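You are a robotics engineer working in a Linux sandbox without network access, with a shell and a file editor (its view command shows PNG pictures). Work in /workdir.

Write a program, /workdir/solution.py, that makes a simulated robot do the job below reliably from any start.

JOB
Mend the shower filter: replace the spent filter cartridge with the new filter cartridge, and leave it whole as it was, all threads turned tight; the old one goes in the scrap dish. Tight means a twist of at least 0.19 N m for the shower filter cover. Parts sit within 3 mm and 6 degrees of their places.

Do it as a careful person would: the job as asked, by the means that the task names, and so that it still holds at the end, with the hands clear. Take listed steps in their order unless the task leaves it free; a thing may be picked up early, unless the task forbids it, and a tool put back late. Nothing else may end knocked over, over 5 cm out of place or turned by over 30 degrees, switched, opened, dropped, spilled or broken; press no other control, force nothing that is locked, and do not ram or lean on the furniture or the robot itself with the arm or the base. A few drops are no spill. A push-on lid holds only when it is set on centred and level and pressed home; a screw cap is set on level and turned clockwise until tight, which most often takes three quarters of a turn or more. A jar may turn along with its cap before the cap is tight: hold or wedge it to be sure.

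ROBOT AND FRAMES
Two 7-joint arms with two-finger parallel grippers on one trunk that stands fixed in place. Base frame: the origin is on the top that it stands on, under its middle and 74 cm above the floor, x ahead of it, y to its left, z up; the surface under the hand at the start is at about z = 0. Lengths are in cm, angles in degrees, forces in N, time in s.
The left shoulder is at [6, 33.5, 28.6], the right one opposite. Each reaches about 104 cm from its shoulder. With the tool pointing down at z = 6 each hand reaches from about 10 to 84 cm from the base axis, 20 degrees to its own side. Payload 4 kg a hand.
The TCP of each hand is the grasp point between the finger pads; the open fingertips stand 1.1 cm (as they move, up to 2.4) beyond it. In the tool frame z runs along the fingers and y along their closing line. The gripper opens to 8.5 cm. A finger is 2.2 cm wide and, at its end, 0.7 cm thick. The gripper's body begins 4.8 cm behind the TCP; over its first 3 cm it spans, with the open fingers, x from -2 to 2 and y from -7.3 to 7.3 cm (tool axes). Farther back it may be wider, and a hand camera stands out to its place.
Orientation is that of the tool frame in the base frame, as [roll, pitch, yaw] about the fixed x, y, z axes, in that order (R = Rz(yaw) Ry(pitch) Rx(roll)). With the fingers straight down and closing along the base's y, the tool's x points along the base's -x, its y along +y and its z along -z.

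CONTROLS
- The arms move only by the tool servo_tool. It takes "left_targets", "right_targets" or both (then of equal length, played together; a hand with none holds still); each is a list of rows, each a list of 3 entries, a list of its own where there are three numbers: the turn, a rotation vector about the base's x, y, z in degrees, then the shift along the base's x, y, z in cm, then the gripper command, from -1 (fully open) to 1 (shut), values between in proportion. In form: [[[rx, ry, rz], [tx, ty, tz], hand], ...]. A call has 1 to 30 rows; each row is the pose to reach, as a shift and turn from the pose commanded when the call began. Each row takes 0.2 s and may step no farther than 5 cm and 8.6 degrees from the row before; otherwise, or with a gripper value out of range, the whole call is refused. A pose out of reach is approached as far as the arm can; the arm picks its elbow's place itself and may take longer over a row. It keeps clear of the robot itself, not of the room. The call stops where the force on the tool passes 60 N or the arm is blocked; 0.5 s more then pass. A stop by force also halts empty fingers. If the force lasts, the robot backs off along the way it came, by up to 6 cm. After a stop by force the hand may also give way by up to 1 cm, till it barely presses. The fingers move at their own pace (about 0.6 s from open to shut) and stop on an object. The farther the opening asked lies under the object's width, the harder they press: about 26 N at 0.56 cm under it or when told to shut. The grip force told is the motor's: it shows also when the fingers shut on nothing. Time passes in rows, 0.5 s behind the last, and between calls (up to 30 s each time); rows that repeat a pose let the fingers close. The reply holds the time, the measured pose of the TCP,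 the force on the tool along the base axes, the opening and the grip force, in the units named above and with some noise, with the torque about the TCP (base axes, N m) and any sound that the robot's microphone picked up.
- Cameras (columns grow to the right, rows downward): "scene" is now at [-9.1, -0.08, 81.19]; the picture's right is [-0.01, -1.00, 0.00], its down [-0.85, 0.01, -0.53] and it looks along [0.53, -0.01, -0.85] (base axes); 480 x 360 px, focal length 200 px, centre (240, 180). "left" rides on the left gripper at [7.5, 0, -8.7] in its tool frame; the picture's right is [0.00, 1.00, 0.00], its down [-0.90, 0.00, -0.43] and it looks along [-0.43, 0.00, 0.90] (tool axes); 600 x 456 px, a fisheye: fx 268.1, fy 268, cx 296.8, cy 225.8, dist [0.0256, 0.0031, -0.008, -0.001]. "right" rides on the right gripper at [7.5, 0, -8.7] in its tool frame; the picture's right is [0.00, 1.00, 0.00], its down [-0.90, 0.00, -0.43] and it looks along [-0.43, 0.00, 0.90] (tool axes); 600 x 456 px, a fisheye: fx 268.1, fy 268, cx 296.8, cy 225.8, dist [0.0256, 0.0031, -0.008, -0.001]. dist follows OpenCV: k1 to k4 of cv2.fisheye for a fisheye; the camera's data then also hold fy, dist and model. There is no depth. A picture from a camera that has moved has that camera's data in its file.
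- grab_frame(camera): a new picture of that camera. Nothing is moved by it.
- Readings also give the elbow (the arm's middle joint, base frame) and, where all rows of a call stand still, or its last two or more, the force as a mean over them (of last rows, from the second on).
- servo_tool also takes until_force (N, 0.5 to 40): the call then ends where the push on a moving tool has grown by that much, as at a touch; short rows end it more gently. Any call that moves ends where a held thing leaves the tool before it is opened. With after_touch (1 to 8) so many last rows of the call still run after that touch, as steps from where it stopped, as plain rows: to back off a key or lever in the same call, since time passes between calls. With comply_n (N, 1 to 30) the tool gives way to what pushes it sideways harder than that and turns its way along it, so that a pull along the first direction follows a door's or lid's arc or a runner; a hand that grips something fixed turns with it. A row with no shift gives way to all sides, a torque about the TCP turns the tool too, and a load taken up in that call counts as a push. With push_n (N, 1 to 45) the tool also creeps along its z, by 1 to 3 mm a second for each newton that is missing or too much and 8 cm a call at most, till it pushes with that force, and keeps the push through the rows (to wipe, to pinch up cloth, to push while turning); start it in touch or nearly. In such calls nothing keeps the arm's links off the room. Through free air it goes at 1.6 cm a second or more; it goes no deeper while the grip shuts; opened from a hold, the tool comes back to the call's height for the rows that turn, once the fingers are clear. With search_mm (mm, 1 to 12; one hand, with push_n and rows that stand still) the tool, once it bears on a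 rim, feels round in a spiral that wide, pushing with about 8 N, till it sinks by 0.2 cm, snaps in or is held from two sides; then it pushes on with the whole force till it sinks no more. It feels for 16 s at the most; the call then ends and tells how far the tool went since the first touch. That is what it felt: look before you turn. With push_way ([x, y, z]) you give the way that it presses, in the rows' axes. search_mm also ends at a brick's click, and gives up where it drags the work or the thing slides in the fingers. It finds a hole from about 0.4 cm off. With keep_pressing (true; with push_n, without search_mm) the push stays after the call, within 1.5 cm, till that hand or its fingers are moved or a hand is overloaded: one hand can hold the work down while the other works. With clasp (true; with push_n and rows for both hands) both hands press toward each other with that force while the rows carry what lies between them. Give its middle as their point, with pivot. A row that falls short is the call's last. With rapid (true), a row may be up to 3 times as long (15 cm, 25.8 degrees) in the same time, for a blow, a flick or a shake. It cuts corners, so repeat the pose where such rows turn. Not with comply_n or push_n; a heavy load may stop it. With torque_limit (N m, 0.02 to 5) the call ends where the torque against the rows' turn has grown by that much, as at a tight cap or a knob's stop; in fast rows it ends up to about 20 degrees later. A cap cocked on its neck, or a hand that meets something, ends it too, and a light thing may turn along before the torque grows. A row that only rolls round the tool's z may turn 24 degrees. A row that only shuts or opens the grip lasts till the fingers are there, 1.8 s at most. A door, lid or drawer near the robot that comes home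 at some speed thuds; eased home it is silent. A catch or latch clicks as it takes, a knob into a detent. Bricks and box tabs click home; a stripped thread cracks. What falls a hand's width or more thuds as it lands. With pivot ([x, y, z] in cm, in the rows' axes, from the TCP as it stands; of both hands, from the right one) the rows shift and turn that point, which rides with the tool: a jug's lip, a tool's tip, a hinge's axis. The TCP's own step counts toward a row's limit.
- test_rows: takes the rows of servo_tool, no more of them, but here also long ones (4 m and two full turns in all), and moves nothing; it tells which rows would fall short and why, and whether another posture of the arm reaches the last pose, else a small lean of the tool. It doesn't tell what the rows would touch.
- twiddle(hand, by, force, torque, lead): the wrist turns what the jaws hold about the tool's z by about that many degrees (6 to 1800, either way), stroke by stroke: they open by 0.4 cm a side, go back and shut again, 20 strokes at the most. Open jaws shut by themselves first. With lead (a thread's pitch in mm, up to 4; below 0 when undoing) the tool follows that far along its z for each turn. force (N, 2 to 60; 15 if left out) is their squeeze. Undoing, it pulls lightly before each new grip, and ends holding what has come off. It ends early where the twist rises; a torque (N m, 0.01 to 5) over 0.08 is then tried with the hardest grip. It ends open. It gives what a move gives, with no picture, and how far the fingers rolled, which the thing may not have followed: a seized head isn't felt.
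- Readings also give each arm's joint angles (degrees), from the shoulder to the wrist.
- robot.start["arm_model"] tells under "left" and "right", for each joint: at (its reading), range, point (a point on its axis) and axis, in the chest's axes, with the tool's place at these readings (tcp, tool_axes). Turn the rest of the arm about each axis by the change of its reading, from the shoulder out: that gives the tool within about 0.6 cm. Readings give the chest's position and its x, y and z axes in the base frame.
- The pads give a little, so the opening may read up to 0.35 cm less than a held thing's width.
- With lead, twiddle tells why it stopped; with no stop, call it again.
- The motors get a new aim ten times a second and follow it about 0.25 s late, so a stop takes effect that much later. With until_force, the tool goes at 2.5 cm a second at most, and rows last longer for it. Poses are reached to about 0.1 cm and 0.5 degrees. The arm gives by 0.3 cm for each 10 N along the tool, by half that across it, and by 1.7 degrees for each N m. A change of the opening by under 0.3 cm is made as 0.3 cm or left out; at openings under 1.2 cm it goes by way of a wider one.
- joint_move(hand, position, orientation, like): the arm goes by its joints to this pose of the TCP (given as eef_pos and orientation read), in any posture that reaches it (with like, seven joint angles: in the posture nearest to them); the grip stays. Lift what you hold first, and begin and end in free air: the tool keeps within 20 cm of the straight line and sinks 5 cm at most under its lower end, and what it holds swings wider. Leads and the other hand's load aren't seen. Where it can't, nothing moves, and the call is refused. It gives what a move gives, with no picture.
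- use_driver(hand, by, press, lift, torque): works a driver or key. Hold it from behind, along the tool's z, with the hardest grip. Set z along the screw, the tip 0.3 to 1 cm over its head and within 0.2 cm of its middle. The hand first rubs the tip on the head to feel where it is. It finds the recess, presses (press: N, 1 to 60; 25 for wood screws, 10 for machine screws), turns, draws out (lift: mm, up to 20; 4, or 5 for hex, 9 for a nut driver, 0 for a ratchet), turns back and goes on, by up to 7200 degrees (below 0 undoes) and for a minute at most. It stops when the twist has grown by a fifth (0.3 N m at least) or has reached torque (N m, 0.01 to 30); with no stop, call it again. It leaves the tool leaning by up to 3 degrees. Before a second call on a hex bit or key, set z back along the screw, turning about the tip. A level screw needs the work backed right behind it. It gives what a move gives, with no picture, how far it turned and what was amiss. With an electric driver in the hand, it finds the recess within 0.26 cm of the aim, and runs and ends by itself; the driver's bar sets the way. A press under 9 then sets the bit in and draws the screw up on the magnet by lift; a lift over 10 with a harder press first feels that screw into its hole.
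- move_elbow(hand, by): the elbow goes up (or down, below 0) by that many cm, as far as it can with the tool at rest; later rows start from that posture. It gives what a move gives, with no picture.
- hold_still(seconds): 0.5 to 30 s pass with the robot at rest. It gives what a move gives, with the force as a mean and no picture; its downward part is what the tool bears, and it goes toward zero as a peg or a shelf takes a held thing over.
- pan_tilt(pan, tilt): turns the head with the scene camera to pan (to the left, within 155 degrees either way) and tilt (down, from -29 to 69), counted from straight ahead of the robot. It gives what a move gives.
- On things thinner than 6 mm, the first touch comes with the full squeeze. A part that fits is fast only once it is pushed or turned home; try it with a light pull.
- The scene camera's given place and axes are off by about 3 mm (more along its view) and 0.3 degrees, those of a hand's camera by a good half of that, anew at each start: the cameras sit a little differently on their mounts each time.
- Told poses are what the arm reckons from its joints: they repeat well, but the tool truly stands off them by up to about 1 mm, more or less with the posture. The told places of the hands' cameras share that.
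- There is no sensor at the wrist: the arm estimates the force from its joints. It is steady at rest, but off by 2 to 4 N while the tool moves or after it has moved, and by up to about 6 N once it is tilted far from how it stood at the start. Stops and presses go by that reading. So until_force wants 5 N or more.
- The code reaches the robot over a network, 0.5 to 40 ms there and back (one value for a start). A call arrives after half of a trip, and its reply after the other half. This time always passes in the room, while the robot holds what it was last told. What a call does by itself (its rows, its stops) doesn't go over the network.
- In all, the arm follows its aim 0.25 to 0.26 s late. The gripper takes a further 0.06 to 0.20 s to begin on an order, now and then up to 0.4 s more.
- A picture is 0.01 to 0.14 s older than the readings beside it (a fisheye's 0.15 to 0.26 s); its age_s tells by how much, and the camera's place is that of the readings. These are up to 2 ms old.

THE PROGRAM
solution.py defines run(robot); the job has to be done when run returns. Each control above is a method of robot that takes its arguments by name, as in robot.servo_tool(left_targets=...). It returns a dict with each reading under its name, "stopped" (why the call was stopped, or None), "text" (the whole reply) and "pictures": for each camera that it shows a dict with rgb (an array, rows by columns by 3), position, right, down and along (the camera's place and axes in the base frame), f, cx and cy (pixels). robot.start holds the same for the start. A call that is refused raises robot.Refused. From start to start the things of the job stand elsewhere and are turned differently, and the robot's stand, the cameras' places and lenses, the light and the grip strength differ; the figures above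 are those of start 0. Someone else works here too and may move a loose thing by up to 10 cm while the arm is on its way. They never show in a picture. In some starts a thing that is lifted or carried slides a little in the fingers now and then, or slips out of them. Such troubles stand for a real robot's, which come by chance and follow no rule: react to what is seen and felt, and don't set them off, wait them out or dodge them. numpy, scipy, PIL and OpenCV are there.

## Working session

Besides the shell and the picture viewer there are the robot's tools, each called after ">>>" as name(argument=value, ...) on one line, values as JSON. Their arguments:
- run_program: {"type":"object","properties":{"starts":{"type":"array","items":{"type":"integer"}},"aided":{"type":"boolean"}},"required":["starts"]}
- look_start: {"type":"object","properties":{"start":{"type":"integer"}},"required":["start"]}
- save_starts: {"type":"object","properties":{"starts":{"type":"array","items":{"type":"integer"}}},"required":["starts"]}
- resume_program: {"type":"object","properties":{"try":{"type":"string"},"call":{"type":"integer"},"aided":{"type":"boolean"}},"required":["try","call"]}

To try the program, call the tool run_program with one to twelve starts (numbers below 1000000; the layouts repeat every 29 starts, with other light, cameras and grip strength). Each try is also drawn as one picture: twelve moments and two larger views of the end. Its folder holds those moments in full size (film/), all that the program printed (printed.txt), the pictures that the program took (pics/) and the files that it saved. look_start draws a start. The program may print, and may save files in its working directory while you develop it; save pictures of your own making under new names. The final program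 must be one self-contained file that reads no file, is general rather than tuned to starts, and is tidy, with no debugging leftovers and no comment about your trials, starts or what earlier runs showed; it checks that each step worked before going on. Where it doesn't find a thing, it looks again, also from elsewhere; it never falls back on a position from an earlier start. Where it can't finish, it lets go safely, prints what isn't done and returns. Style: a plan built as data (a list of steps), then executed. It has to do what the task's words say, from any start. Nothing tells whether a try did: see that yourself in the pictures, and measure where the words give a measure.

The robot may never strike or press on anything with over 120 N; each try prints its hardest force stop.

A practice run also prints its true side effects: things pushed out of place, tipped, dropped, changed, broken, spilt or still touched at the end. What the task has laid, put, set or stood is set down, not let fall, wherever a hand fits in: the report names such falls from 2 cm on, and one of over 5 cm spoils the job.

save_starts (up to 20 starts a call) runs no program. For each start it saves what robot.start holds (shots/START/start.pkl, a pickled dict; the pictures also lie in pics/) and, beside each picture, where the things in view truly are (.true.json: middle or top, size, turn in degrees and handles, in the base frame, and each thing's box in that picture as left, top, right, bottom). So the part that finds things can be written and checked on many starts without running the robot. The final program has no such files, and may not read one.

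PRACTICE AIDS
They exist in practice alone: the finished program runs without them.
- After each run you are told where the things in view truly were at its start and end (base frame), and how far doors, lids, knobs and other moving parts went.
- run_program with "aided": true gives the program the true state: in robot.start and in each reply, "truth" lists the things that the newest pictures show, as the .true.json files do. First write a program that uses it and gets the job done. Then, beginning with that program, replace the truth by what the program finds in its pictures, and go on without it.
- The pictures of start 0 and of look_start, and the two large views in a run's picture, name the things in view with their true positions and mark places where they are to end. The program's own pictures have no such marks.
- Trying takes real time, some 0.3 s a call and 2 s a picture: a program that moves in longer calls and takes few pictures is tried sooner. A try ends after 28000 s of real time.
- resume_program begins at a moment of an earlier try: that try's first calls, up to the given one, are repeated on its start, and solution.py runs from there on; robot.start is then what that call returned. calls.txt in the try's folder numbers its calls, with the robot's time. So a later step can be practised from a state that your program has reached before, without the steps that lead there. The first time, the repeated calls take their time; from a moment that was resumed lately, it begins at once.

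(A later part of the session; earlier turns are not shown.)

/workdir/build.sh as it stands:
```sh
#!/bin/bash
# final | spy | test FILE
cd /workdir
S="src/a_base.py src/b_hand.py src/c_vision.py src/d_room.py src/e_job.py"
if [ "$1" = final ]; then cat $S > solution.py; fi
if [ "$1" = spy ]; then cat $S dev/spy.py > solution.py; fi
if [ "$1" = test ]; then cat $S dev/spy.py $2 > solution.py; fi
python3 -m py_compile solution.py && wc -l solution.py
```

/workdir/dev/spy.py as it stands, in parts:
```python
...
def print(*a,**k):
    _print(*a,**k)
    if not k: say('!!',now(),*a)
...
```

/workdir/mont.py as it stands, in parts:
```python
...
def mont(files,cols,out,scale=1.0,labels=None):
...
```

```bash
cd /workdir && sed -n 400,800p src/e_job.py
```

```text
            self.set_down(*self.free_spot())
        raise Trouble(f"the {part.name} does not sit well in the fingers")

    def resting_tilt(self):
        """The held part is to stand, unless the hand can't lean that far: then it is laid on its side first."""
        return 90.0 * (pitch_of(self.in_hand) > 82)

    def holding_stance(self, point, floor, heading):
        """The stance that holds the part as it is to rest on a floor at this height."""
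        pitch, tilt = pitch_of(self.in_hand), self.resting_tilt()
        centre = at_height(point, floor + np.interp(tilt, *rests(self.held)))
        lean = lean_to(level(heading), tilt - pitch) * (abs(pitch) > 4) + self.worker.lean_for(centre + 2 * UP)
        pose = stance(centre, heading, lean)
        return pose - stance(turn_of(pose).apply(self.in_hand.centre), 0)

    def set_down(self, point, heading):
        """Set the held part down at a place, let go and see that it is there."""
        hand, part, bench = self.worker, self.held, self.bench
        floor = bench.floor(point)
        target = self.holding_stance(point, floor, heading)
        self.travel(target + stance(3.0 * UP, 0), rest=1)
        touched = hand.feel_down(target[2] - 2.0, target[2])
        self.check_grip()
        if not touched:
            raise Trouble(f"the {part.name} found no footing")
        self.let_go()
        bench.loose[part] = upright(part, point, floor)
        hand.go(backed(hand.aim, part.height - part.bite + 3.0), rest=2)
        if not self.sight(part, [self.look()], 3.0):
            self.lose(part, point, "did not stay where it was put")

    def free_spot(self):
        """The best place and heading for putting the held part aside."""
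        bench, hand, part = self.bench, self.worker, self.held
        spots = np.array([bench.place(u, v) for u, v in grid(np.arange(-38, 38.1, 1.5), np.arange(-3.6, 3.7, 1.8))])
        wanted = [(bench.post, 11.5, 2), (bench.dish, 11.5, 2), (np.zeros(3), 20, 3), (self.holder.shoulder, 22, 3)]
        wanted += [(pose.centre, 12 if COVER in (part, other) else 8, 1) for other, pose in bench.loose.items()]
        cost = norm(spots - hand.aim[:3]) / 15
        for point, distance, weight in wanted:
            cost += weight * np.maximum(0, distance - norm((spots - point)[:, :2])) ** 1.5
        span = norm((spots - hand.shoulder)[:, :2])
        cost += 3 * np.maximum(0, 28.5 - span) + 3 * np.maximum(0, span - 68)
        if SPENT in bench.stack and part.height > 2:
            side = level(self.hold_stance(self.holder)[0][3] + 180)
            along = np.clip((spots - bench.post) @ side, 0, 2.4 * part.height)
            cost += 3 * np.maximum(0, 12 - norm((spots - bench.post - along[:, None] * side)[:, :2]))
        choices = []
        for index in np.argsort(cost)[:40]:
            headings = self.headings(spots[index])
            stances = np.array([self.holding_stance(spots[index], BOARD_TOP, heading) for heading in headings])
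            needed = [stances]
            if self.resting_tilt():
                needed.append(np.c_[stances[:, :4], lean_to(level(headings), self.PICK_LEANS[0])[:, :2]])
            room = sum(self.cost(each, self.opening_for(part)) for each in needed)
            choices.append((cost[index] + room.min(), index, headings[np.argmin(room)]))
        _, index, heading = min(choices)
        return spots[index], heading

    def put_aside(self, part):
        """Leave a part standing clear of the filter."""
        bench = self.bench
        for _ in range(3):
            if self.held is not part:
                if bench.loose[part].tilt < 20 and norm((bench.loose[part].centre - bench.post)[:2]) > 9:
                    return
                self.grasp(part)
            self.set_down(*self.free_spot())
        if bench.loose[part].tilt > 20:
            raise Trouble(f"the {part.name} does not stand")

    def discard(self, part):
        """Stand a part in the dish, unless it is seen to be there."""
        bench = self.bench
        if self.held is not part:
            view = self.find(part)
            if self.see_dish(view, bench.loose[part].centre) and bench.in_dish(bench.loose[part].centre):
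                return
        if self.held is not part or abs(pitch_of(self.in_hand)) > 20:
            self.pick_up(part)
        if not any(self.see_dish(self.look_at(bench.dish, z, turn), bench.dish)
                   for z, turn in ((10.0, None), (20.0, bench.direction), (24.0, bench.direction + 90))):
            raise Trouble("the dish was not found")
        stances = np.array([self.holding_stance(bench.dish, 4.0, heading) for heading in self.headings(bench.dish)])
        self.set_down(bench.dish, self.best(stances, 6.0)[3])
        if not bench.in_dish(bench.loose[part].centre):
            raise Trouble(f"the {part.name} is not in the dish")

    # ---- the cover's thread

    def straddle(self, part):
        """See that the cover is on the filter, and bring the open fingers down round it."""
        hand, bench = self.worker, self.bench
        hand.opening = 8.5
        self.travel(self.above(bench.post, 15.0))
        if not any(self.eyes.find_post([view], part, bench.post, 0.3, THREAD_RISE)[1] > 0.33 for view in self.views()):
            self.lose(part, bench.post, "is not on the filter")
        hand.settle(stance(upright(part, bench.post, part.seat).centre + self.grip_height(part) * UP, hand.aim[3]), step=1.5)

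    def stroke(self, angle, lift=0.0):
        """Wind the open hand back, grip the cover and turn it along its thread."""
        hand = self.worker
        hand.reach(stance(hand.aim[:3], hand.radial(hand.aim[:3]) - angle / 2), spin=23, rest=0)
        hand.grip(0.0)
        hand.go(hand.shifted((angle * THREAD_RISE / THREAD_ANGLE + lift) * UP, angle), spin=23, rest=0, pressing=True)
        self.threaded = np.clip(self.threaded - angle, 0, THREAD_ANGLE)

    def unscrew(self, part):
        """Turn the cover off its thread and lift it. One that has only just
        caught on the thread is turned in a little first, or it won't come free."""
        hand, bench = self.worker, self.bench
        if part not in bench.stack:
            return
        self.straddle(part)
        hand.reach(hand.shifted(THREAD_RISE * (1 - self.threaded / THREAD_ANGLE) * UP), rest=0)
        while not 60 < self.threaded < self.STROKE - 30:
            self.stroke(-90.0 if self.threaded <= 60 else self.STROKE)
            hand.grip(7.0)
        self.stroke(self.STROKE, 0.3)
        self.close_on(part, Pose(hand.position - self.grip_height(part) * UP, UP))
        start = np.r_[hand.position, hand.aim[3:]]
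        if not self.eyes.base_shows(self.lift_off(), bench.post, bench.stack[0]):
            self.put_base_back(start)
            raise Trouble("the cover did not come off the base")

    def put_base_back(self, start):
        """Lower the cover, which has taken the base along, until the base is in its nest again."""
        hand = self.worker
        hand.settle(start + stance(2.0 * UP, 0), step=1.5)
        hand.feel_down(start[2] - 1.0, start[2])
        if hand.position[2] > start[2] + 0.2:
            hand.go(hand.aim, rest=2, pressing=True, push_n=8, search_mm=4)
            hand.sync()
        self.let_go()
        self.bench.stack.append(COVER)

    def lift_off(self):
        """Lift the held part clear of the post; gives a view of it."""
        self.bench.stack.remove(self.held)
        foot = self.worker.aim[2] - self.in_hand.centre[2] - self.held.height / 2
        self.carry(self.worker.shifted((POST_TOP + 2.2 - foot) * UP), step=1.5, rest=2)
        view = self.look()
        self.see_held(view)
        return view

    def tighten(self, part):
        """Turn the cover down its thread until it resists, and feel that it is home."""
        hand = self.worker
        self.straddle(part)
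        hand.reach(hand.shifted(THREAD_RISE * UP), rest=0)
        for angle in [self.STROKE] * 4 + [90.0] * 6:
            self.stroke(-angle)
            loaded = hand.read("ft_torque")[2]
            hand.grip(7.0)
            tight = loaded - hand.read("ft_torque")[2] > 0.33
            if tight:
                break
        hand.grip(8.5)
        hand.reach(hand.at(15.0), rest=0)
        hand.grip(0.0)
        top = part.seat + part.height + tip_reach(0.0)
        hand.feel_down(top - 0.6, top)
        home = abs(hand.position[2] - top) < 0.25
        hand.reach(hand.at(16.0), rest=0)
        if not home:
            self.unscrew(part)
        if not (tight and home):
            raise Trouble("the cover did not come tight on its seat")

    # ---- pulling parts off the post

    def hold_stance(self, hand, ignore=()):
        """The stance in which a hand best takes the base by its flange, and how crowded it is."""
        bench = self.bench
        own = np.sign(hand.shoulder[1])
        angles = own * np.arange(45, 136, 5.0)
        stances = np.array([stance(at_height(bench.post + 0.7 * level(angle), 3.9),
                                   hand.unwound(angle + 180, bench.post + 29 * level(angle)),
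                                   lean_to(level(angle), self.HOLD_LEAN)) for angle in angles])
        wrist = wrist_of(stances)
        span, folded = norm(wrist - hand.shoulder), norm((wrist_of(backed(stances, 8.0)) - hand.shoulder)[:, :2])
        crowding = sum(bench.crowding(backed(stances, far), 8.0, ignore, PALM_AND_WRIST) for far in (0, 6))
        cost = (np.minimum(crowding, 6) + 3 * np.maximum(0, 28 - folded) + np.maximum(0, span - 63)
                + np.maximum(0, 26 - norm(wrist[:, :2])) + abs(angles - own * 80) / 40
                + np.maximum(0, abs(stances[:, 3] - hand.radial(wrist)) - 165) / 10)
        return stances[np.argmin(cost)], crowding[np.argmin(cost)]

    def make_room(self, part):
        """Look where the holder has to be, and move any loose part that stands there."""
        bench = self.bench
        if part not in bench.stack:
            return
        if self.held:
            self.set_down(*self.free_spot())
        heading = self.hold_stance(self.holder)[0][3]
        self.refresh(self.look_at(bench.post - 6 * level(heading), 18.0, heading))
        for _ in range(2):
            hold, crowding = self.hold_stance(self.holder)
            if crowding >= self.hold_stance(self.holder, bench.loose)[1] + 3:
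                self.move_nearest(bench.post - 8 * level(hold[3]))

    def hold_base(self, target):
        """Grip the base and bear down on it; gives the hand's height with the base in its nest."""
        hand, near = self.holder, backed(target, 8.0)
        hand.opening = 8.0
        hand.reach(np.r_[near[:2], self.HIGH, near[3:]], rest=0)
        self.raise_elbow(hand)
        hand.reach(near, rest=0)
        hand.settle(target, step=1.5)
        hand.grip(0.0)
        if abs(hand.gap - 2 * FLANGE_RADIUS) > 0.35:
            raise Trouble("the holding hand did not get the base")
        rest_height = hand.position[2]
        hand.go(hand.shifted(-0.9 * UP), step=0.3, pressing=True)
        return rest_height

    def release_base(self):
        hand = self.holder
        hand.go(hand.at(max(hand.aim[2], hand.position[2])), rest=0, pressing=True)
        hand.grip(8.0)
        hand.go(backed(hand.aim, 8.0), rest=0)
        self.stand_by(hand)

    def pull(self, distance, rest_height):
        """Draw the gripped part upward while the holder keeps the base down."""
        steps = int(np.ceil(distance / 0.8))
        for _ in range(steps):
            self.carry(self.worker.shifted(distance / steps * UP), step=0.4, rest=0, pressing=True)
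            lifted = self.holder.position[2] - rest_height
            if lifted > 0.15:
                self.holder.go(self.holder.at(max(self.holder.aim[2] - lifted - 0.2, rest_height - 2.2)), pressing=True)

    def pull_off(self, part):
        hand, bench = self.worker, self.bench
        if part not in bench.stack:
            return
        hold, _ = self.hold_stance(self.holder)
        hand.opening = 2 * part.radius + 1.8
        self.travel(self.above(bench.post, 20.0, hand.unwound(hold[3], bench.post)), rest=0)
        try:
            rest_height = self.hold_base(hold)
            hand.reach(hand.at(13.5), rest=2)
            self.see_post()
            pose = upright(part, bench.post, part.seat)
            z = pose.centre[2] + self.grip_height(part)
            hand.settle(stance(at_height(bench.post, max(z, self.ABOVE_HOLDER)), hand.aim[3]), step=1.0)
            self.close_on(part, pose)
            if z < self.ABOVE_HOLDER:
                self.pull(2.0, rest_height)
                self.let_go()
                pose.centre[2] = hand.position[2] - self.in_hand.centre[2]
                hand.reach(hand.at(pose.centre[2] + self.grip_height(part)), step=1.0)
                self.close_on(part, pose)
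            self.pull(POST_TOP + 0.8 - (pose.centre[2] - part.height / 2), rest_height)
            self.lift_off()
        finally:
            if self.held in bench.stack:
                self.let_go()
            self.release_base()

    # ---- putting parts on the post

    def aim_at_post(self, part):
        """Bring the held part over the post, having seen both; gives the hand's heading."""
        bench = self.bench
        stances = np.array([self.holding_stance(bench.post, part.seat, heading) for heading in self.headings(bench.post)])
        stances[:, 2] = np.maximum(stances[:, 2], 12.0)
        heading = self.best(stances, 7.0)[3]
        self.travel(self.holding_stance(bench.post - 5 * level(heading), POST_TOP + 2.3, heading))
        view = self.look()
        if not self.sits_well(view):
            raise Trouble(f"the {part.name} slid in the fingers")
        self.see_post(view)
        return heading

    def put_on(self, part):
        """Lower the held part over the post. Where it lands on the tip, it is tried a little to each side."""
        hand, bench = self.worker, self.bench
        if part in bench.stack:
            return
        heading = self.aim_at_post(part)
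        foot = part.seat + THREAD_RISE * (part is COVER)
        seated = self.holding_stance(bench.post, foot, heading)[2]
        allowed = POST_TOP - 0.12 - foot if part.snug else 0.4
        for offset in [np.zeros(3), *(0.18 * level(heading + np.array([0, 180, 90, 270]))), np.zeros(3)]:
            self.carry(self.holding_stance(bench.post + offset, POST_TOP + 1.5, heading), step=2, rest=2)
            if not self.sits_well(self.look()):
                raise Trouble(f"the {part.name} slid in the fingers")
            hand.settle(self.holding_stance(bench.post + offset, POST_TOP + 0.6, heading), step=1.0)
            hand.feel_down(seated - 0.3, seated)
            self.check_grip()
            if hand.position[2] < seated + allowed:
                break
        else:
            if not part.snug:
                self.mark = None
                self.carry(self.holding_stance(bench.post, POST_TOP + 2.0, heading), step=2)
                raise Trouble(f"the {part.name} did not go over the post")
        if part.snug:
            hand.push_down(seated, 35)
        elif part is COVER:
            hand.go(hand.shifted(-0.03 * UP, -20), rest=0, pressing=True)
        self.let_go()
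        bench.stack.append(part)
        hand.reach(hand.at(15.0), rest=0)

    def press_home(self, part):
        """Press a part down with the fingertips on both sides of the post, and feel that it is on its seat."""
        hand, bench = self.worker, self.bench
        hand.opening = 2.0
        home = part.seat + part.height + tip_reach(2.0)
        start = home + POST_TOP - part.seat + 0.6
        self.travel(self.above(bench.post, max(start, 15.0)), rest=0)
        hand.settle(stance(at_height(bench.post, start), hand.aim[3]))
        hand.feel_down(home - 0.5, home)
        reached = hand.push_down(home - 0.5, 20)
        if reached > home + 0.15:
            reached = hand.push_down(home, 48)
        hand.go(hand.at(reached + 1), rest=0)
        hand.reach(hand.at(max(reached + 2, 13.5)), rest=2)
        if abs(reached - home) > 0.25:
            self.lose(part, bench.post, "is not on its seat")
        self.see_post()


# ---------------------------------------------------------------- the plan

PULL_OFF = (Job.make_room, Job.pull_off)
FIT = (Job.pick_up, Job.put_on)

PLAN = [
    ("find the filter and the dish", COVER, (Job.find_bench, Job.find_filter)),
    ("find the new cartridge", NEW, (Job.search,)),
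    ("unscrew the cover and put it aside", COVER, (Job.unscrew, Job.put_aside)),
    ("pull the seal off and put it aside", SEAL, (*PULL_OFF, Job.put_aside)),
    ("take the screen off and put it aside", SCREEN, (*PULL_OFF, Job.put_aside)),
    ("pull the spent cartridge off and put it in the dish", SPENT, (*PULL_OFF, Job.discard)),
    ("fit the new cartridge", NEW, (*FIT, Job.press_home)),
    ("put the screen back", SCREEN, (*FIT, Job.press_home)),
    ("put the seal back", SEAL, (*FIT, Job.press_home)),
    ("screw the cover on tight", COVER, (*FIT, Job.tighten)),
    ("see that the spent cartridge is in the dish", SPENT, (Job.discard,)),
]
RETREAT = ("take the hands away", None, (Job.withdraw,))
ATTEMPTS = 7


def execute(job, step):
    """Carry a step out, beginning it again after each trouble; False if it could not be done."""
    text, part, actions = step
    for _ in range(ATTEMPTS):
        try:
            job.recover()
            for action in actions:
                action(job, part)
            return True
        except (Trouble, job.robot.Refused) as trouble:
            print(f"{text}: {trouble}")
    return False


def run(robot):
    job = Job(robot)
    for index, step in enumerate(PLAN):
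        if not execute(job, step):
            print("Not done: " + "; ".join(text for text, _, _ in PLAN[index:]))
            break
    else:
        print("The filter has its new cartridge and is tight; the spent one is in the dish.")
    job.missing = None
    execute(job, RETREAT)
```

```bash
cd /workdir && ls runs | tail -14; for d in runs/040_*; do echo "== $d"; cat $d/printed.txt | tail -5; grep -i "leant\|!!\|ok False" $d/trace.txt | cut -c1-200 | head -8; done
```

```text
039_start80
039_start86
040_start59
040_start61
040_start63
040_start67
040_start68
040_start71
040_start72
040_start73
040_start78
040_start80
040_start81
040_start83
== runs/040_start59
The filter has its new cartridge and is tight; the spent one is in the dish.
!! 489.6 The filter has its new cartridge and is tight; the spent one is in the dish.
== runs/040_start61
The filter has its new cartridge and is tight; the spent one is in the dish.
   359.8 #39 go<push_down left ok False p [32.75 -9.81 10.03] F [1.1 1.2 0.7] J [ 88.  48.  53.  93. -42.  61. -98.] stopped in row 1 (left hand): the held thing left the tool; the commanded pose is n
!! 495.2 The filter has its new cartridge and is tight; the spent one is in the dish.
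== runs/040_start63
The filter has its new cartridge and is tight; the spent one is in the dish.
   377.8 #41 go<push_down right ok False p [ 39.5  -18.87  10.03] F [0.7 0.7 0.2] J [  3.  28. -26. 118.  20.  38. -88.] stopped in row 1 (right hand): the held thing left the tool; the commanded pose
   412.5 #48 go<push_down right ok False p [ 39.54 -18.89  10.9 ] F [1.9 0.1 1.1] J [  3.  27. -26. 118.  18.  39. -86.] stopped in row 1 (right hand): the held thing left the tool; the commanded pose
!! 507.0 The filter has its new cartridge and is tight; the spent one is in the dish.
== runs/040_start67
The filter has its new cartridge and is tight; the spent one is in the dish.
!! 476.7 The filter has its new cartridge and is tight; the spent one is in the dish.
== runs/040_start68
The filter has its new cartridge and is tight; the spent one is in the dish.
   394.5 #43 go<push_down right ok False p [24.96 23.85 10.89] F [0.3 0.7 2.1] J [  74.   49.    5.   68.   -4.   63. -129.] stopped in row 1 (right hand): the held thing left the tool; the commanded 
!! 488.1 The filter has its new cartridge and is tight; the spent one is in the dish.
== runs/040_start71
The filter has its new cartridge and is tight; the spent one is in the dish.
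!! 513.5 The filter has its new cartridge and is tight; the spent one is in the dish.
== runs/040_start72
The filter has its new cartridge and is tight; the spent one is in the dish.
!! 507.9 The filter has its new cartridge and is tight; the spent one is in the dish.
== runs/040_start73
screw the cover on tight: the cover slid in the fingers
The filter has its new cartridge and is tight; the spent one is in the dish.
   355.5 #36 go<push_down right ok False p [24.98 23.81 10.05] F [ 0.4 -1.3 -0.3] J [ 63.  52. -18.  68.  16.  63. -52.] stopped in row 1 (right hand): the held thing left the tool; the commanded pose
   393.0 #43 go<push_down right ok False p [25.08 23.91 10.93] F [ 0.1 -0.6 -0.1] J [ 64.  51. -15.  67.  13.  64. -50.] stopped in row 1 (right hand): the held thing left the tool; the commanded pose
!! 413.1 screw the cover on tight: the cover slid in the fingers
!! 509.8 The filter has its new cartridge and is tight; the spent one is in the dish.
== runs/040_start78
The filter has its new cartridge and is tight; the spent one is in the dish.
!! 503.4 The filter has its new cartridge and is tight; the spent one is in the dish.
== runs/040_start80
put the seal back: the fingers did not close on the seal
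The filter has its new cartridge and is tight; the spent one is in the dish.
!! 359.2 put the seal back: the fingers did not close on the seal
!! 495.3 The filter has its new cartridge and is tight; the spent one is in the dish.
== runs/040_start81
put the seal back: the seal is not as it was seen before
The filter has its new cartridge and is tight; the spent one is in the dish.
!! 358.2 put the seal back: the seal is not as it was seen before
!! 493.1 The filter has its new cartridge and is tight; the spent one is in the dish.
== runs/040_start83
The filter has its new cartridge and is tight; the spent one is in the dish.
   386.2 #43 go<push_down left ok False p [ 25.83 -15.12  10.96] F [ 0.9 -0.9  0.4] J [ 79.  40.  19.  88. -15.  54.  80.] stopped in row 1 (left hand): the held thing left the tool; the commanded pos
!! 481.6 The filter has its new cartridge and is tight; the spent one is in the dish.
```

```bash
cd /workdir && cat dev/spy.py; ls runs/040_start72
```

```text
# ---- development harness
import pickle, sys, functools
np.set_printoptions(suppress=True, precision=2)
NAMES={COVER:'shower filter cover',SEAL:'filter seal',SCREEN:'steel sediment screen',SPENT:'spent filter cartridge',NEW:'new filter cartridge'}
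LOG=[]; T={}; JOB=[]; OUT=open('trace.txt','w')
def say(*a): print(*a,file=OUT,flush=True)
def now(): return JOB[0].worker.readings['time']
def look(s,camera):
    rep=s.robot.grab_frame(camera=camera); j=JOB[0]; h=j.worker
    P=dict(rep['pictures'][camera]); v=View(dict(P),np.zeros(6) if camera=='scene' else s.mount); v.n=len(LOG)
    P['rgb']=cv2.imencode('.png',P['rgb'])[1].tobytes(); f=sys._getframe(1)
    while f.f_code.co_name in('look','look_at','views','<genexpr>','w'): f=f.f_back
    P.update(side=camera,tag=f.f_code.co_name,step=j.step,truth=rep.get('truth',[]),tcp=h.position,rpy=h.read('orientation'),gap=h.gap,time=now(),held=j.held.name if j.held else None,stack=[p.name for p in j.bench.stack] if j.bench else [],mount=s.mount.copy())
    LOG.append(P)
    for t in P['truth']:
        o=T.get(t['name'])
        if o and 'centre' in t and norm(np.subtract(t['centre'],o['centre']))>0.45 and t['name'] not in (NAMES.get(j.held),NAMES.get(j.last)): say('   MOVED',t['name'],o['centre'],t['centre'],t['tilt'])
        T[t['name']]=t
    if j.held: j.last=j.held
    return v
Eyes.look=look
def spy(cls,name,text):
    f=getattr(cls,name)
    @functools.wraps(f)
    def w(s,*a,**k):
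        r=f(s,*a,**k); t=text(s,r,*a,**k)
        if t: say('   %5.1f #%d %s<%s'%(now(),len(LOG)-1,name,sys._getframe(1).f_code.co_name),t)
        return r
    setattr(cls,name,w)
def tr(n): return T.get(n,{})
def err(p,n): return 'err %s tilt %s'%(p-tr(n)['centre'],tr(n)['tilt']) if n in T else ''
spy(Eyes,'find_board',lambda s,r,v:'%s %s'%(r,err(r[0],'shower filter work board') if r else ''))
spy(Eyes,'find_dish',lambda s,r,v,near,reach:'%s %.2f %s'%(r[0][:2],r[1],err(r[0],'scrap dish')) if r[1]>0.3 else '')
spy(Eyes,'find_post',lambda s,r,v,p,*a:'' if sys._getframe(3).f_code.co_name=='calibrate' or sys._getframe(2).f_code.co_name=='calibrate' else '%s %s %.2f %s'%(p and p.name,r[0][:2],r[1],err(r[0],'shower filter base')))
spy(Eyes,'calibrate',lambda s,r,*a:'%s mount %s %s'%(r,s.mount,err(r,'shower filter base')))
spy(Eyes,'base_shows',lambda s,r,v,post,c:'%s %.2f %.2f'%(r,s.match([v],COLLAR,post[None])[0],s.match([v],OUTLINES[c],upright(c,post,c.seat).centre[None])[0]))
spy(Eyes,'find_loose',lambda s,r,v,p,*a:r[0] and (r[1]>0.4 or a[2]!=11.5) and '%s n%d %s tilt %.0f dir %.0f s %.2f %s'%(p.name,len(v),r[0].centre,r[0].tilt,bearing(r[0].axis),r[1],err(r[0].centre,NAMES[p])))
spy(Eyes,'find_held',lambda s,r,v,h,p,b,slid:'%s %s %s pitch %.0f s %.2f was %s true %s'%(p.name,'free' if slid else 'x',r[0].centre,pitch_of(r[0]),r[1],b.centre,(h.turn.inv().apply(tr(NAMES[p])['centre']-h.position),tr(NAMES[p])['tilt']) if NAMES[p] in T else ''))
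spy(Hand,'feel_down',lambda s,r,low,exp:'%s over %.2f'%(r,s.position[2]-exp))
spy(Hand,'push_down',lambda s,r,low,f:'over %.2f'%(r-low))
def go_text(s,r,*a,**k):
    t=s.readings['text']; extra=[l for l in t.split('\n') if l and not l.startswith(('left','right','chest','head','time','stopped'))]
    if (not r and 'until_force' not in k) or extra: return '%s ok %s p %s F %s J %s %s %s'%(s.side,r,s.position,s.read('ft_force'),s.read('joint angles').round(),(s.readings['stopped'] or '')[:110],extra)
spy(Hand,'go',go_text)
spy(Job,'stroke',lambda s,r,a,*k:'%.0f T %.2f grip %.0f gap %.2f'%(a,s.worker.read('ft_torque')[2],s.worker.read('gripper_force'),s.worker.gap))
spy(Job,'close_on',lambda s,r,p,pose:'%s gap %.2f force %.0f at %s'%(p.name,s.worker.gap,s.worker.read('gripper_force'),s.worker.aim))
spy(Job,'free_spot',lambda s,r:'%s %.0f'%(r[0][:2],r[1]))
spy(Job,'hold_base',lambda s,r,t:'%s J %s'%(t,s.holder.read('joint angles').round()))
_init=Job.__init__
def init(s,robot): _init(s,robot); JOB.append(s); s.last=None; s.step=''
Job.__init__=init
_execute=execute
def execute(job,step):
    job.step=step[0]; say('==',step[0],now()); return _execute(job,step)
_print=print
def print(*a,**k):
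    _print(*a,**k)
    if not k: say('!!',now(),*a)
def dump(): pickle.dump(LOG,open('log.pkl','wb'))
_run=run
def run(robot):
    try: _run(robot)
    finally: dump()
spy(Hand,'straighten',lambda s,r:'%s J %s p %s aim %s'%(s.side,s.read('joint angles').round(),s.position,s.aim))
spy(Job,'stand_by',lambda s,r,h:'%s J %s'%(h.side,h.read('joint angles').round()) if abs(h.read('joint angles')[2])>40 else '')
spy(Job,'travel',lambda s,r,*a,**k:'J %s'%s.worker.read('joint angles').round() if abs(s.worker.read('joint angles')[2])>55 else '')
spy(Job,'plan_grasp',lambda s,r,p,ig:'%s %s cost %.1f'%(p.name,*r) if r[1]>2 else '')
spy(Job,'move_nearest',lambda s,r,*a,**k:'done')
calls.txt
film
film.png
log.pkl
pics
printed.txt
solution.py
trace.txt
```

```bash
cd /workdir && ./build.sh final && grep -n "open(\|pickle\|truth\|import " solution.py; cp solution.py dev/final_041.py
```

```text
1589 solution.py
7:from dataclasses import dataclass
9:import cv2
10:import numpy as np
11:from scipy.optimize import least_squares
12:from scipy.spatial.transform import Rotation
```

>>> run_program(starts=[1000,1001,1002,1003,1004,1005,1006,1007,1008,1012,1017,1018], aided=false)

```text
start 1000: the program ran to its end; ended at 484 s after 323 calls; force stops 0; side effects: none; picture: runs/041_start1000/film.png
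truly, at the start (base frame, cm): new filter cartridge middle [39.7, -7.8, 2.9], turned 154.0 degrees; shower filter cover middle [31.0, -9.9, 6.8], turned 0.0 degrees; scrap top [73.0, -9.3, 1.3], turned 0.0 degrees; shower filter leaflet middle [60.8, 12.7, 13.3], turned 3.0 degrees; shower filter work board middle [49.0, -7.5, 0.9], turned 0.0 degrees; scrap dish middle [73.0, -9.3, 2.2], turned 0.0 degrees; shower filter base middle [31.0, -9.9, 4.8], turned 0.0 degrees
truly, at the end (base frame, cm): shower filter cover middle [31.0, -9.9, 6.8], turned 36.0 degrees; spent filter cartridge middle [73.1, -10.2, 3.3], turned -129.0 degrees; scrap top [73.0, -9.3, 1.3], turned 0.0 degrees; shower filter leaflet middle [60.8, 12.7, 13.3], turned 3.0 degrees; scrap dish middle [73.0, -9.3, 2.2], turned 0.0 degrees; shower filter work board middle [49.0, -7.5, 0.9], turned 0.0 degrees
The filter has its new cartridge and is tight; the spent one is in the dish.

start 1001: the program ran to its end; ended at 497 s after 318 calls; force stops 0; side effects: none; picture: runs/041_start1001/film.png
truly, at the start (base frame, cm): new filter cartridge middle [24.2, 16.4, 2.9], turned 68.0 degrees; shower filter cover middle [25.1, 24.0, 6.8], turned -90.0 degrees; scrap top [25.7, -18.0, 1.3], turned -90.0 degrees; shower filter leaflet middle [53.5, 9.7, 13.3], turned -105.0 degrees; shower filter work board middle [27.5, 6.0, 0.9], turned -90.0 degrees; shower filter base middle [25.1, 24.0, 4.8], turned -90.0 degrees; scrap dish middle [25.7, -18.0, 2.2], turned -90.0 degrees
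truly, at the end (base frame, cm): new filter cartridge middle [25.3, 23.9, 4.7], turned 67.0 degrees; shower filter cover middle [25.3, 23.9, 6.8], turned -65.0 degrees; spent filter cartridge middle [25.5, -17.9, 3.3], turned -64.0 degrees; scrap top [25.8, -18.1, 1.3], turned -90.0 degrees; scrap dish middle [25.8, -18.1, 2.2], turned -90.0 degrees
The filter has its new cartridge and is tight; the spent one is in the dish.

start 1002: the program ran to its end; ended at 493 s after 314 calls; force stops 0; side effects: none; picture: runs/041_start1002/film.png
truly, at the start (base frame, cm): new filter cartridge middle [18.4, 11.9, 2.4], turned -33.0 degrees; shower filter cover middle [25.1, 24.0, 6.8], turned -90.0 degrees; scrap top [25.7, -18.0, 1.3], turned -90.0 degrees; shower filter leaflet middle [50.7, 7.7, 13.3], turned -88.0 degrees; shower filter work board middle [27.5, 6.0, 0.9], turned -90.0 degrees; scrap dish middle [25.7, -18.0, 2.2], turned -90.0 degrees; shower filter base middle [25.1, 24.0, 4.8], turned -90.0 degrees
truly, at the end (base frame, cm): new filter cartridge middle [25.0, 23.9, 4.7], turned -33.0 degrees; shower filter cover middle [25.0, 23.9, 6.8], turned -51.0 degrees; spent filter cartridge middle [25.1, -17.7, 3.3], turned -81.0 degrees; scrap top [25.6, -18.1, 1.3], turned -90.0 degrees; scrap dish middle [25.6, -18.1, 2.2], turned -90.0 degrees; shower filter work board middle [27.4, 5.9, 0.9], turned -90.0 degrees
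The filter has its new cartridge and is tight; the spent one is in the dish.

start 1003: the program ran to its end; ended at 494 s after 328 calls; force stops 0; side effects: none; picture: runs/041_start1003/film.png
truly, at the start (base frame, cm): new filter cartridge middle [48.1, 2.4, 2.9], turned -102.0 degrees; shower filter cover middle [44.9, -24.0, 6.8], turned 90.0 degrees; scrap top [44.3, 18.0, 1.3], turned 90.0 degrees; shower filter base middle [44.9, -24.0, 4.8], turned 90.0 degrees; shower filter work board middle [42.5, -6.0, 0.9], turned 90.0 degrees; scrap dish middle [44.3, 18.0, 2.2], turned 90.0 degrees; shower filter leaflet middle [17.4, -1.9, 13.3], turned 91.0 degrees
truly, at the end (base frame, cm): new filter cartridge middle [45.0, -24.0, 4.7], turned -105.0 degrees; shower filter cover middle [44.9, -24.0, 6.8], turned 107.0 degrees; spent filter cartridge middle [44.8, 17.8, 3.3], turned -110.0 degrees; scrap top [44.3, 18.0, 1.3], turned 90.0 degrees; scrap dish middle [44.3, 18.0, 2.2], turned 90.0 degrees; shower filter work board middle [42.5, -6.0, 0.9], turned 90.0 degrees; shower filter leaflet middle [17.4, -1.9, 13.3], turned 91.0 degrees; shower filter base middle [44.9, -24.0, 4.8], turned 89.0 degrees
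put the screen back: the sediment screen is not as it was seen before
The filter has its new cartridge and is tight; the spent one is in the dish.

start 1004: the program ran to its end; ended at 512 s after 328 calls; force stops 0; side effects: none; picture: runs/041_start1004/film.png
truly, at the start (base frame, cm): new filter cartridge middle [46.9, -9.8, 2.9], turned 146.0 degrees; shower filter cover middle [55.8, -13.5, 6.8], turned 135.0 degrees; scrap top [25.7, 15.8, 1.3], turned 135.0 degrees; shower filter leaflet middle [27.0, -18.9, 13.3], turned 144.0 degrees; shower filter work board middle [41.4, -2.5, 0.9], turned 135.0 degrees; shower filter base middle [55.8, -13.5, 4.8], turned 135.0 degrees; scrap dish middle [25.7, 15.8, 2.2], turned 135.0 degrees
truly, at the end (base frame, cm): new filter cartridge middle [56.0, -13.6, 4.7], turned 148.0 degrees; shower filter cover middle [55.9, -13.6, 6.8], turned 165.0 degrees; spent filter cartridge middle [25.6, 16.7, 3.3], turned 175.0 degrees; scrap top [25.8, 15.8, 1.3], turned 135.0 degrees; scrap dish middle [25.8, 15.8, 2.2], turned 135.0 degrees; shower filter work board middle [41.5, -2.5, 0.9], turned 135.0 degrees; shower filter leaflet middle [27.0, -18.9, 13.3], turned 144.0 degrees
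The filter has its new cartridge and is tight; the spent one is in the dish.

start 1005: the program ran to its end; ended at 500 s after 322 calls; force stops 0; side effects: none; picture: runs/041_start1005/film.png
truly, at the start (base frame, cm): new filter cartridge middle [27.1, 6.5, 2.9], turned -110.0 degrees; shower filter cover middle [25.1, 24.0, 6.8], turned -90.0 degrees; scrap top [25.7, -18.0, 1.3], turned -90.0 degrees; shower filter leaflet middle [49.6, -5.0, 13.3], turned -80.0 degrees; shower filter work board middle [27.5, 6.0, 0.9], turned -90.0 degrees; scrap dish middle [25.7, -18.0, 2.2], turned -90.0 degrees; shower filter base middle [25.1, 24.0, 4.8], turned -90.0 degrees
truly, at the end (base frame, cm): new filter cartridge middle [24.9, 24.0, 4.7], turned -110.0 degrees; shower filter cover middle [24.9, 24.0, 6.8], turned -66.0 degrees; spent filter cartridge middle [25.3, -17.7, 3.3], turned -80.0 degrees; scrap top [25.6, -18.0, 1.3], turned -90.0 degrees; scrap dish middle [25.6, -18.0, 2.2], turned -90.0 degrees; shower filter leaflet middle [49.6, -5.0, 13.3], turned -80.0 degrees
The filter has its new cartridge and is tight; the spent one is in the dish.

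start 1006: the program ran to its end; ended at 497 s after 325 calls; force stops 0; side effects: none; picture: runs/041_start1006/film.png
truly, at the start (base frame, cm): new filter cartridge middle [44.8, -15.6, 2.9], turned 157.0 degrees; shower filter cover middle [44.9, -24.0, 6.8], turned 90.0 degrees; scrap top [44.3, 18.0, 1.3], turned 90.0 degrees; shower filter base middle [44.9, -24.0, 4.8], turned 90.0 degrees; shower filter work board middle [42.5, -6.0, 0.9], turned 90.0 degrees; scrap dish middle [44.3, 18.0, 2.2], turned 90.0 degrees; shower filter leaflet middle [18.3, 2.6, 13.3], turned 92.0 degrees
truly, at the end (base frame, cm): new filter cartridge middle [44.9, -24.0, 4.7], turned 155.0 degrees; shower filter cover middle [44.9, -24.0, 6.8], turned 108.0 degrees; spent filter cartridge middle [44.7, 17.7, 3.3], turned 145.0 degrees; scrap top [44.3, 18.0, 1.3], turned 90.0 degrees; scrap dish middle [44.3, 18.0, 2.2], turned 90.0 degrees; shower filter leaflet middle [18.3, 2.6, 13.3], turned 92.0 degrees; shower filter work board middle [42.5, -6.0, 0.9], turned 90.0 degrees
pull the seal off and put it aside: the new cartridge is not as it was seen before
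The filter has its new cartridge and is tight; the spent one is in the dish.

start 1007: the program ran to its end; ended at 484 s after 315 calls; force stops 0; side effects: none; picture: runs/041_start1007/film.png
truly, at the start (base frame, cm): new filter cartridge middle [44.5, -3.3, 2.9], turned 159.0 degrees; shower filter cover middle [55.8, -13.5, 6.8], turned 135.0 degrees; scrap top [25.7, 15.8, 1.3], turned 135.0 degrees; shower filter base middle [55.8, -13.5, 4.8], turned 135.0 degrees; shower filter work board middle [41.4, -2.5, 0.9], turned 135.0 degrees; scrap dish middle [25.7, 15.8, 2.2], turned 135.0 degrees; shower filter leaflet middle [23.2, -19.2, 13.3], turned 126.0 degrees
truly, at the end (base frame, cm): new filter cartridge middle [56.0, -13.7, 4.7], turned 158.0 degrees; shower filter cover middle [56.0, -13.7, 6.8], turned 166.0 degrees; spent filter cartridge middle [26.3, 15.6, 3.3], turned 174.0 degrees; scrap top [25.8, 15.6, 1.3], turned 135.0 degrees; scrap dish middle [25.8, 15.6, 2.2], turned 135.0 degrees; shower filter work board middle [41.5, -2.7, 0.9], turned 135.0 degrees; shower filter leaflet middle [23.2, -19.2, 13.3], turned 126.0 degrees
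The filter has its new cartridge and is tight; the spent one is in the dish.

start 1008: the program ran to its end; ended at 507 s after 338 calls; force stops 0; side effects: none; picture: runs/041_start1008/film.png
truly, at the start (base frame, cm): new filter cartridge middle [36.9, -18.9, 2.9], turned 124.0 degrees; shower filter cover middle [26.0, -14.9, 6.8], turned 0.0 degrees; scrap top [68.0, -14.3, 1.3], turned 0.0 degrees; shower filter leaflet middle [37.7, 9.0, 13.3], turned -4.0 degrees; shower filter work board middle [44.0, -12.5, 0.9], turned 0.0 degrees; shower filter base middle [26.0, -14.9, 4.8], turned 0.0 degrees; scrap dish middle [68.0, -14.3, 2.2], turned 0.0 degrees
truly, at the end (base frame, cm): shower filter cover middle [26.1, -14.7, 6.8], turned 58.0 degrees; spent filter cartridge middle [68.0, -14.4, 3.3], turned -108.0 degrees; scrap top [68.1, -14.2, 1.3], turned 0.0 degrees; scrap dish middle [68.1, -14.2, 2.2], turned 0.0 degrees; shower filter work board middle [44.1, -12.3, 0.9], turned 0.0 degrees; shower filter leaflet middle [37.7, 9.0, 13.3], turned -4.0 degrees
The filter has its new cartridge and is tight; the spent one is in the dish.

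start 1012: the program ran to its end; ended at 646 s after 421 calls; force stops 0; side effects: none; picture: runs/041_start1012/film.png
truly, at the start (base frame, cm): new filter cartridge middle [48.6, 1.7, 2.9], turned -55.0 degrees; shower filter cover middle [32.5, -9.8, 6.8], turned 45.0 degrees; scrap top [61.7, 20.3, 1.3], turned 45.0 degrees; shower filter leaflet middle [27.0, 23.6, 13.3], turned 56.0 degrees; shower filter base middle [32.5, -9.8, 4.8], turned 45.0 degrees; shower filter work board middle [43.5, 4.6, 0.9], turned 45.0 degrees; scrap dish middle [61.7, 20.3, 2.2], turned 45.0 degrees
truly, at the end (base frame, cm): shower filter cover middle [32.3, -9.8, 6.8], turned 62.0 degrees; spent filter cartridge middle [61.7, 19.9, 3.3], turned 50.0 degrees; scrap top [61.6, 20.3, 1.3], turned 45.0 degrees; scrap dish middle [61.6, 20.3, 2.2], turned 45.0 degrees; shower filter work board middle [43.3, 4.6, 0.9], turned 45.0 degrees; shower filter leaflet middle [27.0, 23.6, 13.3], turned 56.0 degrees
screw the cover on tight: the cover slid in the fingers
screw the cover on tight: the cover slipped out of the fingers
screw the cover on tight: the cover slipped out of the fingers
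screw the cover on tight: the cover slid in the fingers
The filter has its new cartridge and is tight; the spent one is in the dish.

start 1017: the program ran to its end; ended at 506 s after 325 calls; force stops 0; side effects: none; picture: runs/041_start1017/film.png
truly, at the start (base frame, cm): new filter cartridge middle [42.5, -2.0, 2.4], turned -175.0 degrees; shower filter cover middle [25.4, -9.8, 6.8], turned 45.0 degrees; scrap top [54.7, 20.3, 1.3], turned 45.0 degrees; shower filter leaflet middle [24.8, 25.8, 13.3], turned 52.0 degrees; scrap dish middle [54.7, 20.3, 2.2], turned 45.0 degrees; shower filter work board middle [36.4, 4.6, 0.9], turned 45.0 degrees; shower filter base middle [25.4, -9.8, 4.8], turned 45.0 degrees
truly, at the end (base frame, cm): shower filter cover middle [25.5, -9.7, 6.8], turned 101.0 degrees; spent filter cartridge middle [54.9, 19.9, 3.3], turned 36.0 degrees; scrap top [54.8, 20.4, 1.3], turned 45.0 degrees; scrap dish middle [54.8, 20.4, 2.2], turned 45.0 degrees; shower filter leaflet middle [24.8, 25.8, 13.3], turned 52.0 degrees; shower filter work board middle [36.6, 4.7, 0.9], turned 45.0 degrees
pull the seal off and put it aside: the seal slipped out of the fingers
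The filter has its new cartridge and is tight; the spent one is in the dish.

start 1018: the program ran to its end; ended at 469 s after 314 calls; force stops 0; side effects: none; picture: runs/041_start1018/film.png
truly, at the start (base frame, cm): new filter cartridge middle [47.2, -1.2, 2.9], turned 36.0 degrees; shower filter cover middle [32.5, -9.8, 6.8], turned 45.0 degrees; scrap top [61.7, 20.3, 1.3], turned 45.0 degrees; shower filter work board middle [43.5, 4.6, 0.9], turned 45.0 degrees; shower filter leaflet middle [27.3, 24.9, 13.3], turned 55.0 degrees; scrap dish middle [61.7, 20.3, 2.2], turned 45.0 degrees; shower filter base middle [32.5, -9.8, 4.8], turned 45.0 degrees
truly, at the end (base frame, cm): shower filter cover middle [32.3, -9.7, 6.8], turned 79.0 degrees; spent filter cartridge middle [61.7, 19.9, 3.3], turned 51.0 degrees; scrap top [61.7, 20.3, 1.3], turned 45.0 degrees; scrap dish middle [61.7, 20.3, 2.2], turned 45.0 degrees; shower filter work board middle [43.4, 4.7, 0.9], turned 45.0 degrees; shower filter leaflet middle [27.3, 24.9, 13.3], turned 55.0 degrees
pull the seal off and put it aside: the seal slipped out of the fingers
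The filter has its new cartridge and is tight; the spent one is in the dish.
```

View /workdir/runs/041_start1012/film.png

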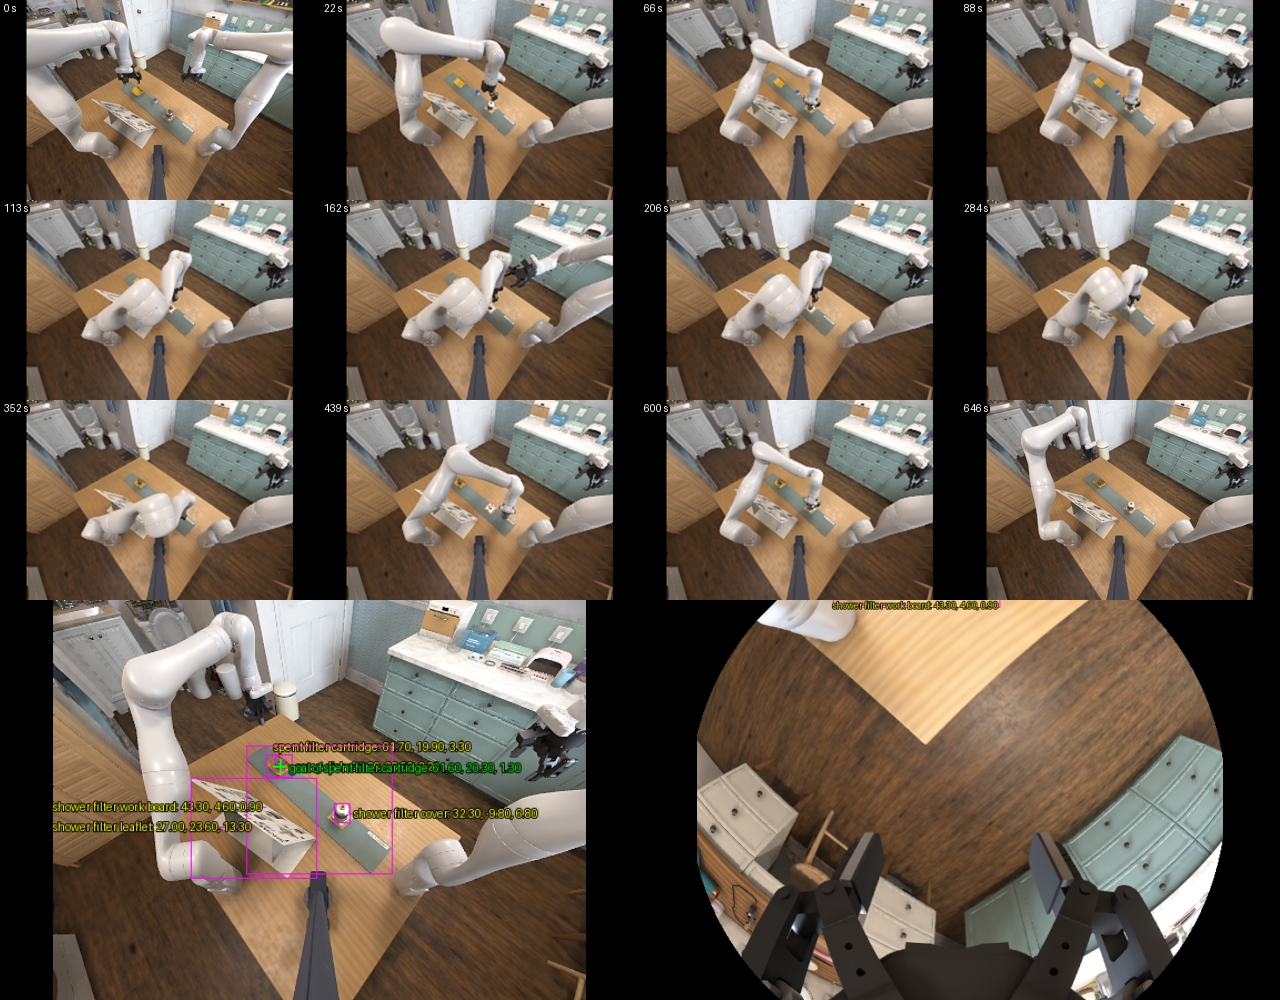

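```bash
cd /workdir; ls runs/041_start1012 runs/041_start1012/pics | head -120 | tr '\n' ' '; cat mont.py; grep -n "left the tool\|thud\|sound" runs/041_start1012/calls.txt | cut -c1-250 | head; sed -n 1,3p runs/041_start1012/calls.txt | cut -c1-300
```

```text
runs/041_start1012: calls.txt film film.png pics printed.txt solution.py  runs/041_start1012/pics: 000_left.json 000_left.png 000_right.json 000_right.png 000_scene.json 000_scene.png 005_scene.json 005_scene.png 012_left.json 012_left.png 014_left.json 014_left.png 016_left.json 016_left.png 019_left.json 019_left.png 021_left.json 021_left.png 027_left.json 027_left.png 029_left.json 029_left.png 031_left.json 031_left.png 059_left.json 059_left.png 066_left.json 066_left.png 068_left.json 068_left.png 081_left.json 081_left.png 089_left.json 089_left.png 099_left.json 099_left.png 102_left.json 102_left.png 115_left.json 115_left.png 124_left.json 124_left.png 134_left.json 134_left.png 136_left.json 136_left.png 148_left.json 148_left.png 167_left.json 167_left.png 174_left.json 174_left.png 180_left.json 180_left.png 182_left.json 182_left.png 184_left.json 184_left.png 190_left.json 190_left.png 192_left.json 192_left.png 194_left.json 194_left.png 196_left.json 196_left.png 225_left.json 225_left.png 227_left.json 227_left.png 229_left.json 229_left.png 235_left.json 235_left.png 237_left.json 237_left.png 239_left.json 239_left.png 241_left.json 241_left.png 257_left.json 257_left.png 259_left.json 259_left.png 261_left.json 261_left.png 267_left.json 267_left.png 269_left.json 269_left.png 271_left.json 271_left.png 273_left.json 273_left.png 297_left.json 297_left.png 299_left.json 299_left.png 301_left.json 301_left.png 308_left.json 308_left.png 310_left.json 310_left.png 312_left.json 312_left.png 317_left.json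 317_left.png 320_left.json 320_left.png 322_left.json import sys,cv2,numpy as np
def mont(files,cols,out,scale=1.0,labels=None):
    ims=[cv2.imread(f) if isinstance(f,str) else f for f in files]
    ims=[cv2.resize(i,None,fx=scale,fy=scale,interpolation=cv2.INTER_AREA if scale<1 else cv2.INTER_CUBIC) for i in ims]
    h=max(i.shape[0] for i in ims);w=max(i.shape[1] for i in ims)
    rows=(len(ims)+cols-1)//cols
    M=np.zeros((rows*h,cols*w,3),np.uint8)
    for k,i in enumerate(ims):
        if i.ndim==2: i=cv2.cvtColor(i,cv2.COLOR_GRAY2BGR)
        i=i.copy()
        cv2.putText(i,str(labels[k]) if labels else str(k),(4,14),0,0.5,(0,255,255),1)
        M[k//cols*h:k//cols*h+i.shape[0],k%cols*w:k%cols*w+i.shape[1]]=i
    cv2.imwrite(out,M)
if __name__=='__main__':
    mont(sys.argv[4:],int(sys.argv[2]),sys.argv[1],float(sys.argv[3]))
1 3.9 s servo_tool
2 7.2 s servo_tool
3 8.3 s pan_tilt
```

```bash
cd /workdir && python3 - <<'E'
import glob,os
from mont import mont
f=sorted(glob.glob('runs/041_start1012/pics/*_left.png'))
f=[x for x in f if int(os.path.basename(x)[:3])>=297]
print(len(f))
mont(f,6,'v/a.png',0.42,[os.path.basename(x)[:3] for x in f])
E
sed -n 300,380p runs/041_start1012/calls.txt | tr '\n' ';'
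```

```text
38
300 454.7 s grab_frame;301 462.7 s servo_tool;302 462.7 s grab_frame;303 464.2 s servo_tool;304 468.5 s servo_tool;305 469.4 s servo_tool;306 471.1 s servo_tool;307 471.1 s grab_frame;308 472.6 s servo_tool;309 472.7 s grab_frame;310 478.8 s servo_tool;311 481.4 s servo_tool;312 482.3 s servo_tool;313 483.9 s servo_tool;314 483.9 s grab_frame;315 487.4 s servo_tool;316 487.4 s grab_frame;317 491.0 s servo_tool;318 491.0 s grab_frame;319 492.6 s servo_tool;320 496.9 s servo_tool;321 497.8 s servo_tool;322 499.4 s servo_tool;323 499.5 s grab_frame;324 501.0 s servo_tool;325 501.0 s grab_frame;326 503.4 s servo_tool;327 503.4 s grab_frame;328 505.1 s servo_tool;329 505.1 s grab_frame;330 506.3 s servo_tool;331 507.2 s servo_tool;332 508.1 s servo_tool;333 512.2 s servo_tool;334 513.1 s servo_tool;335 514.1 s servo_tool;336 515.8 s servo_tool;337 515.8 s grab_frame;338 517.0 s servo_tool;339 517.9 s servo_tool;340 518.8 s servo_tool;341 520.8 s servo_tool;342 521.7 s servo_tool;343 522.6 s servo_tool;344 523.9 s servo_tool;345 524.0 s grab_frame;346 525.1 s servo_tool;347 527.6 s servo_tool;348 528.5 s servo_tool;349 529.4 s servo_tool;350 530.8 s servo_tool;351 530.8 s grab_frame;352 531.9 s servo_tool;353 532.9 s servo_tool;354 535.3 s servo_tool;355 536.2 s servo_tool;356 538.6 s servo_tool;357 539.5 s servo_tool;358 540.5 s servo_tool;359 541.4 s servo_tool;360 542.4 s servo_tool;361 544.1 s servo_tool;362 544.1 s grab_frame;363 546.9 s servo_tool;364 549.5 s servo_tool;365 550.4 s servo_tool;366 551.3 s servo_tool;367 552.3 s servo_tool;368 553.8 s servo_tool;369 553.8 s grab_frame;370 555.8 s servo_tool;371 555.8 s grab_frame;372 559.5 s servo_tool;373 559.5 s grab_frame;374 560.9 s servo_tool;375 565.3 s servo_tool;376 566.2 s servo_tool;377 567.8 s servo_tool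;378 567.9 s grab_frame;379 569.4 s servo_tool;380 569.4 s grab_frame;
```

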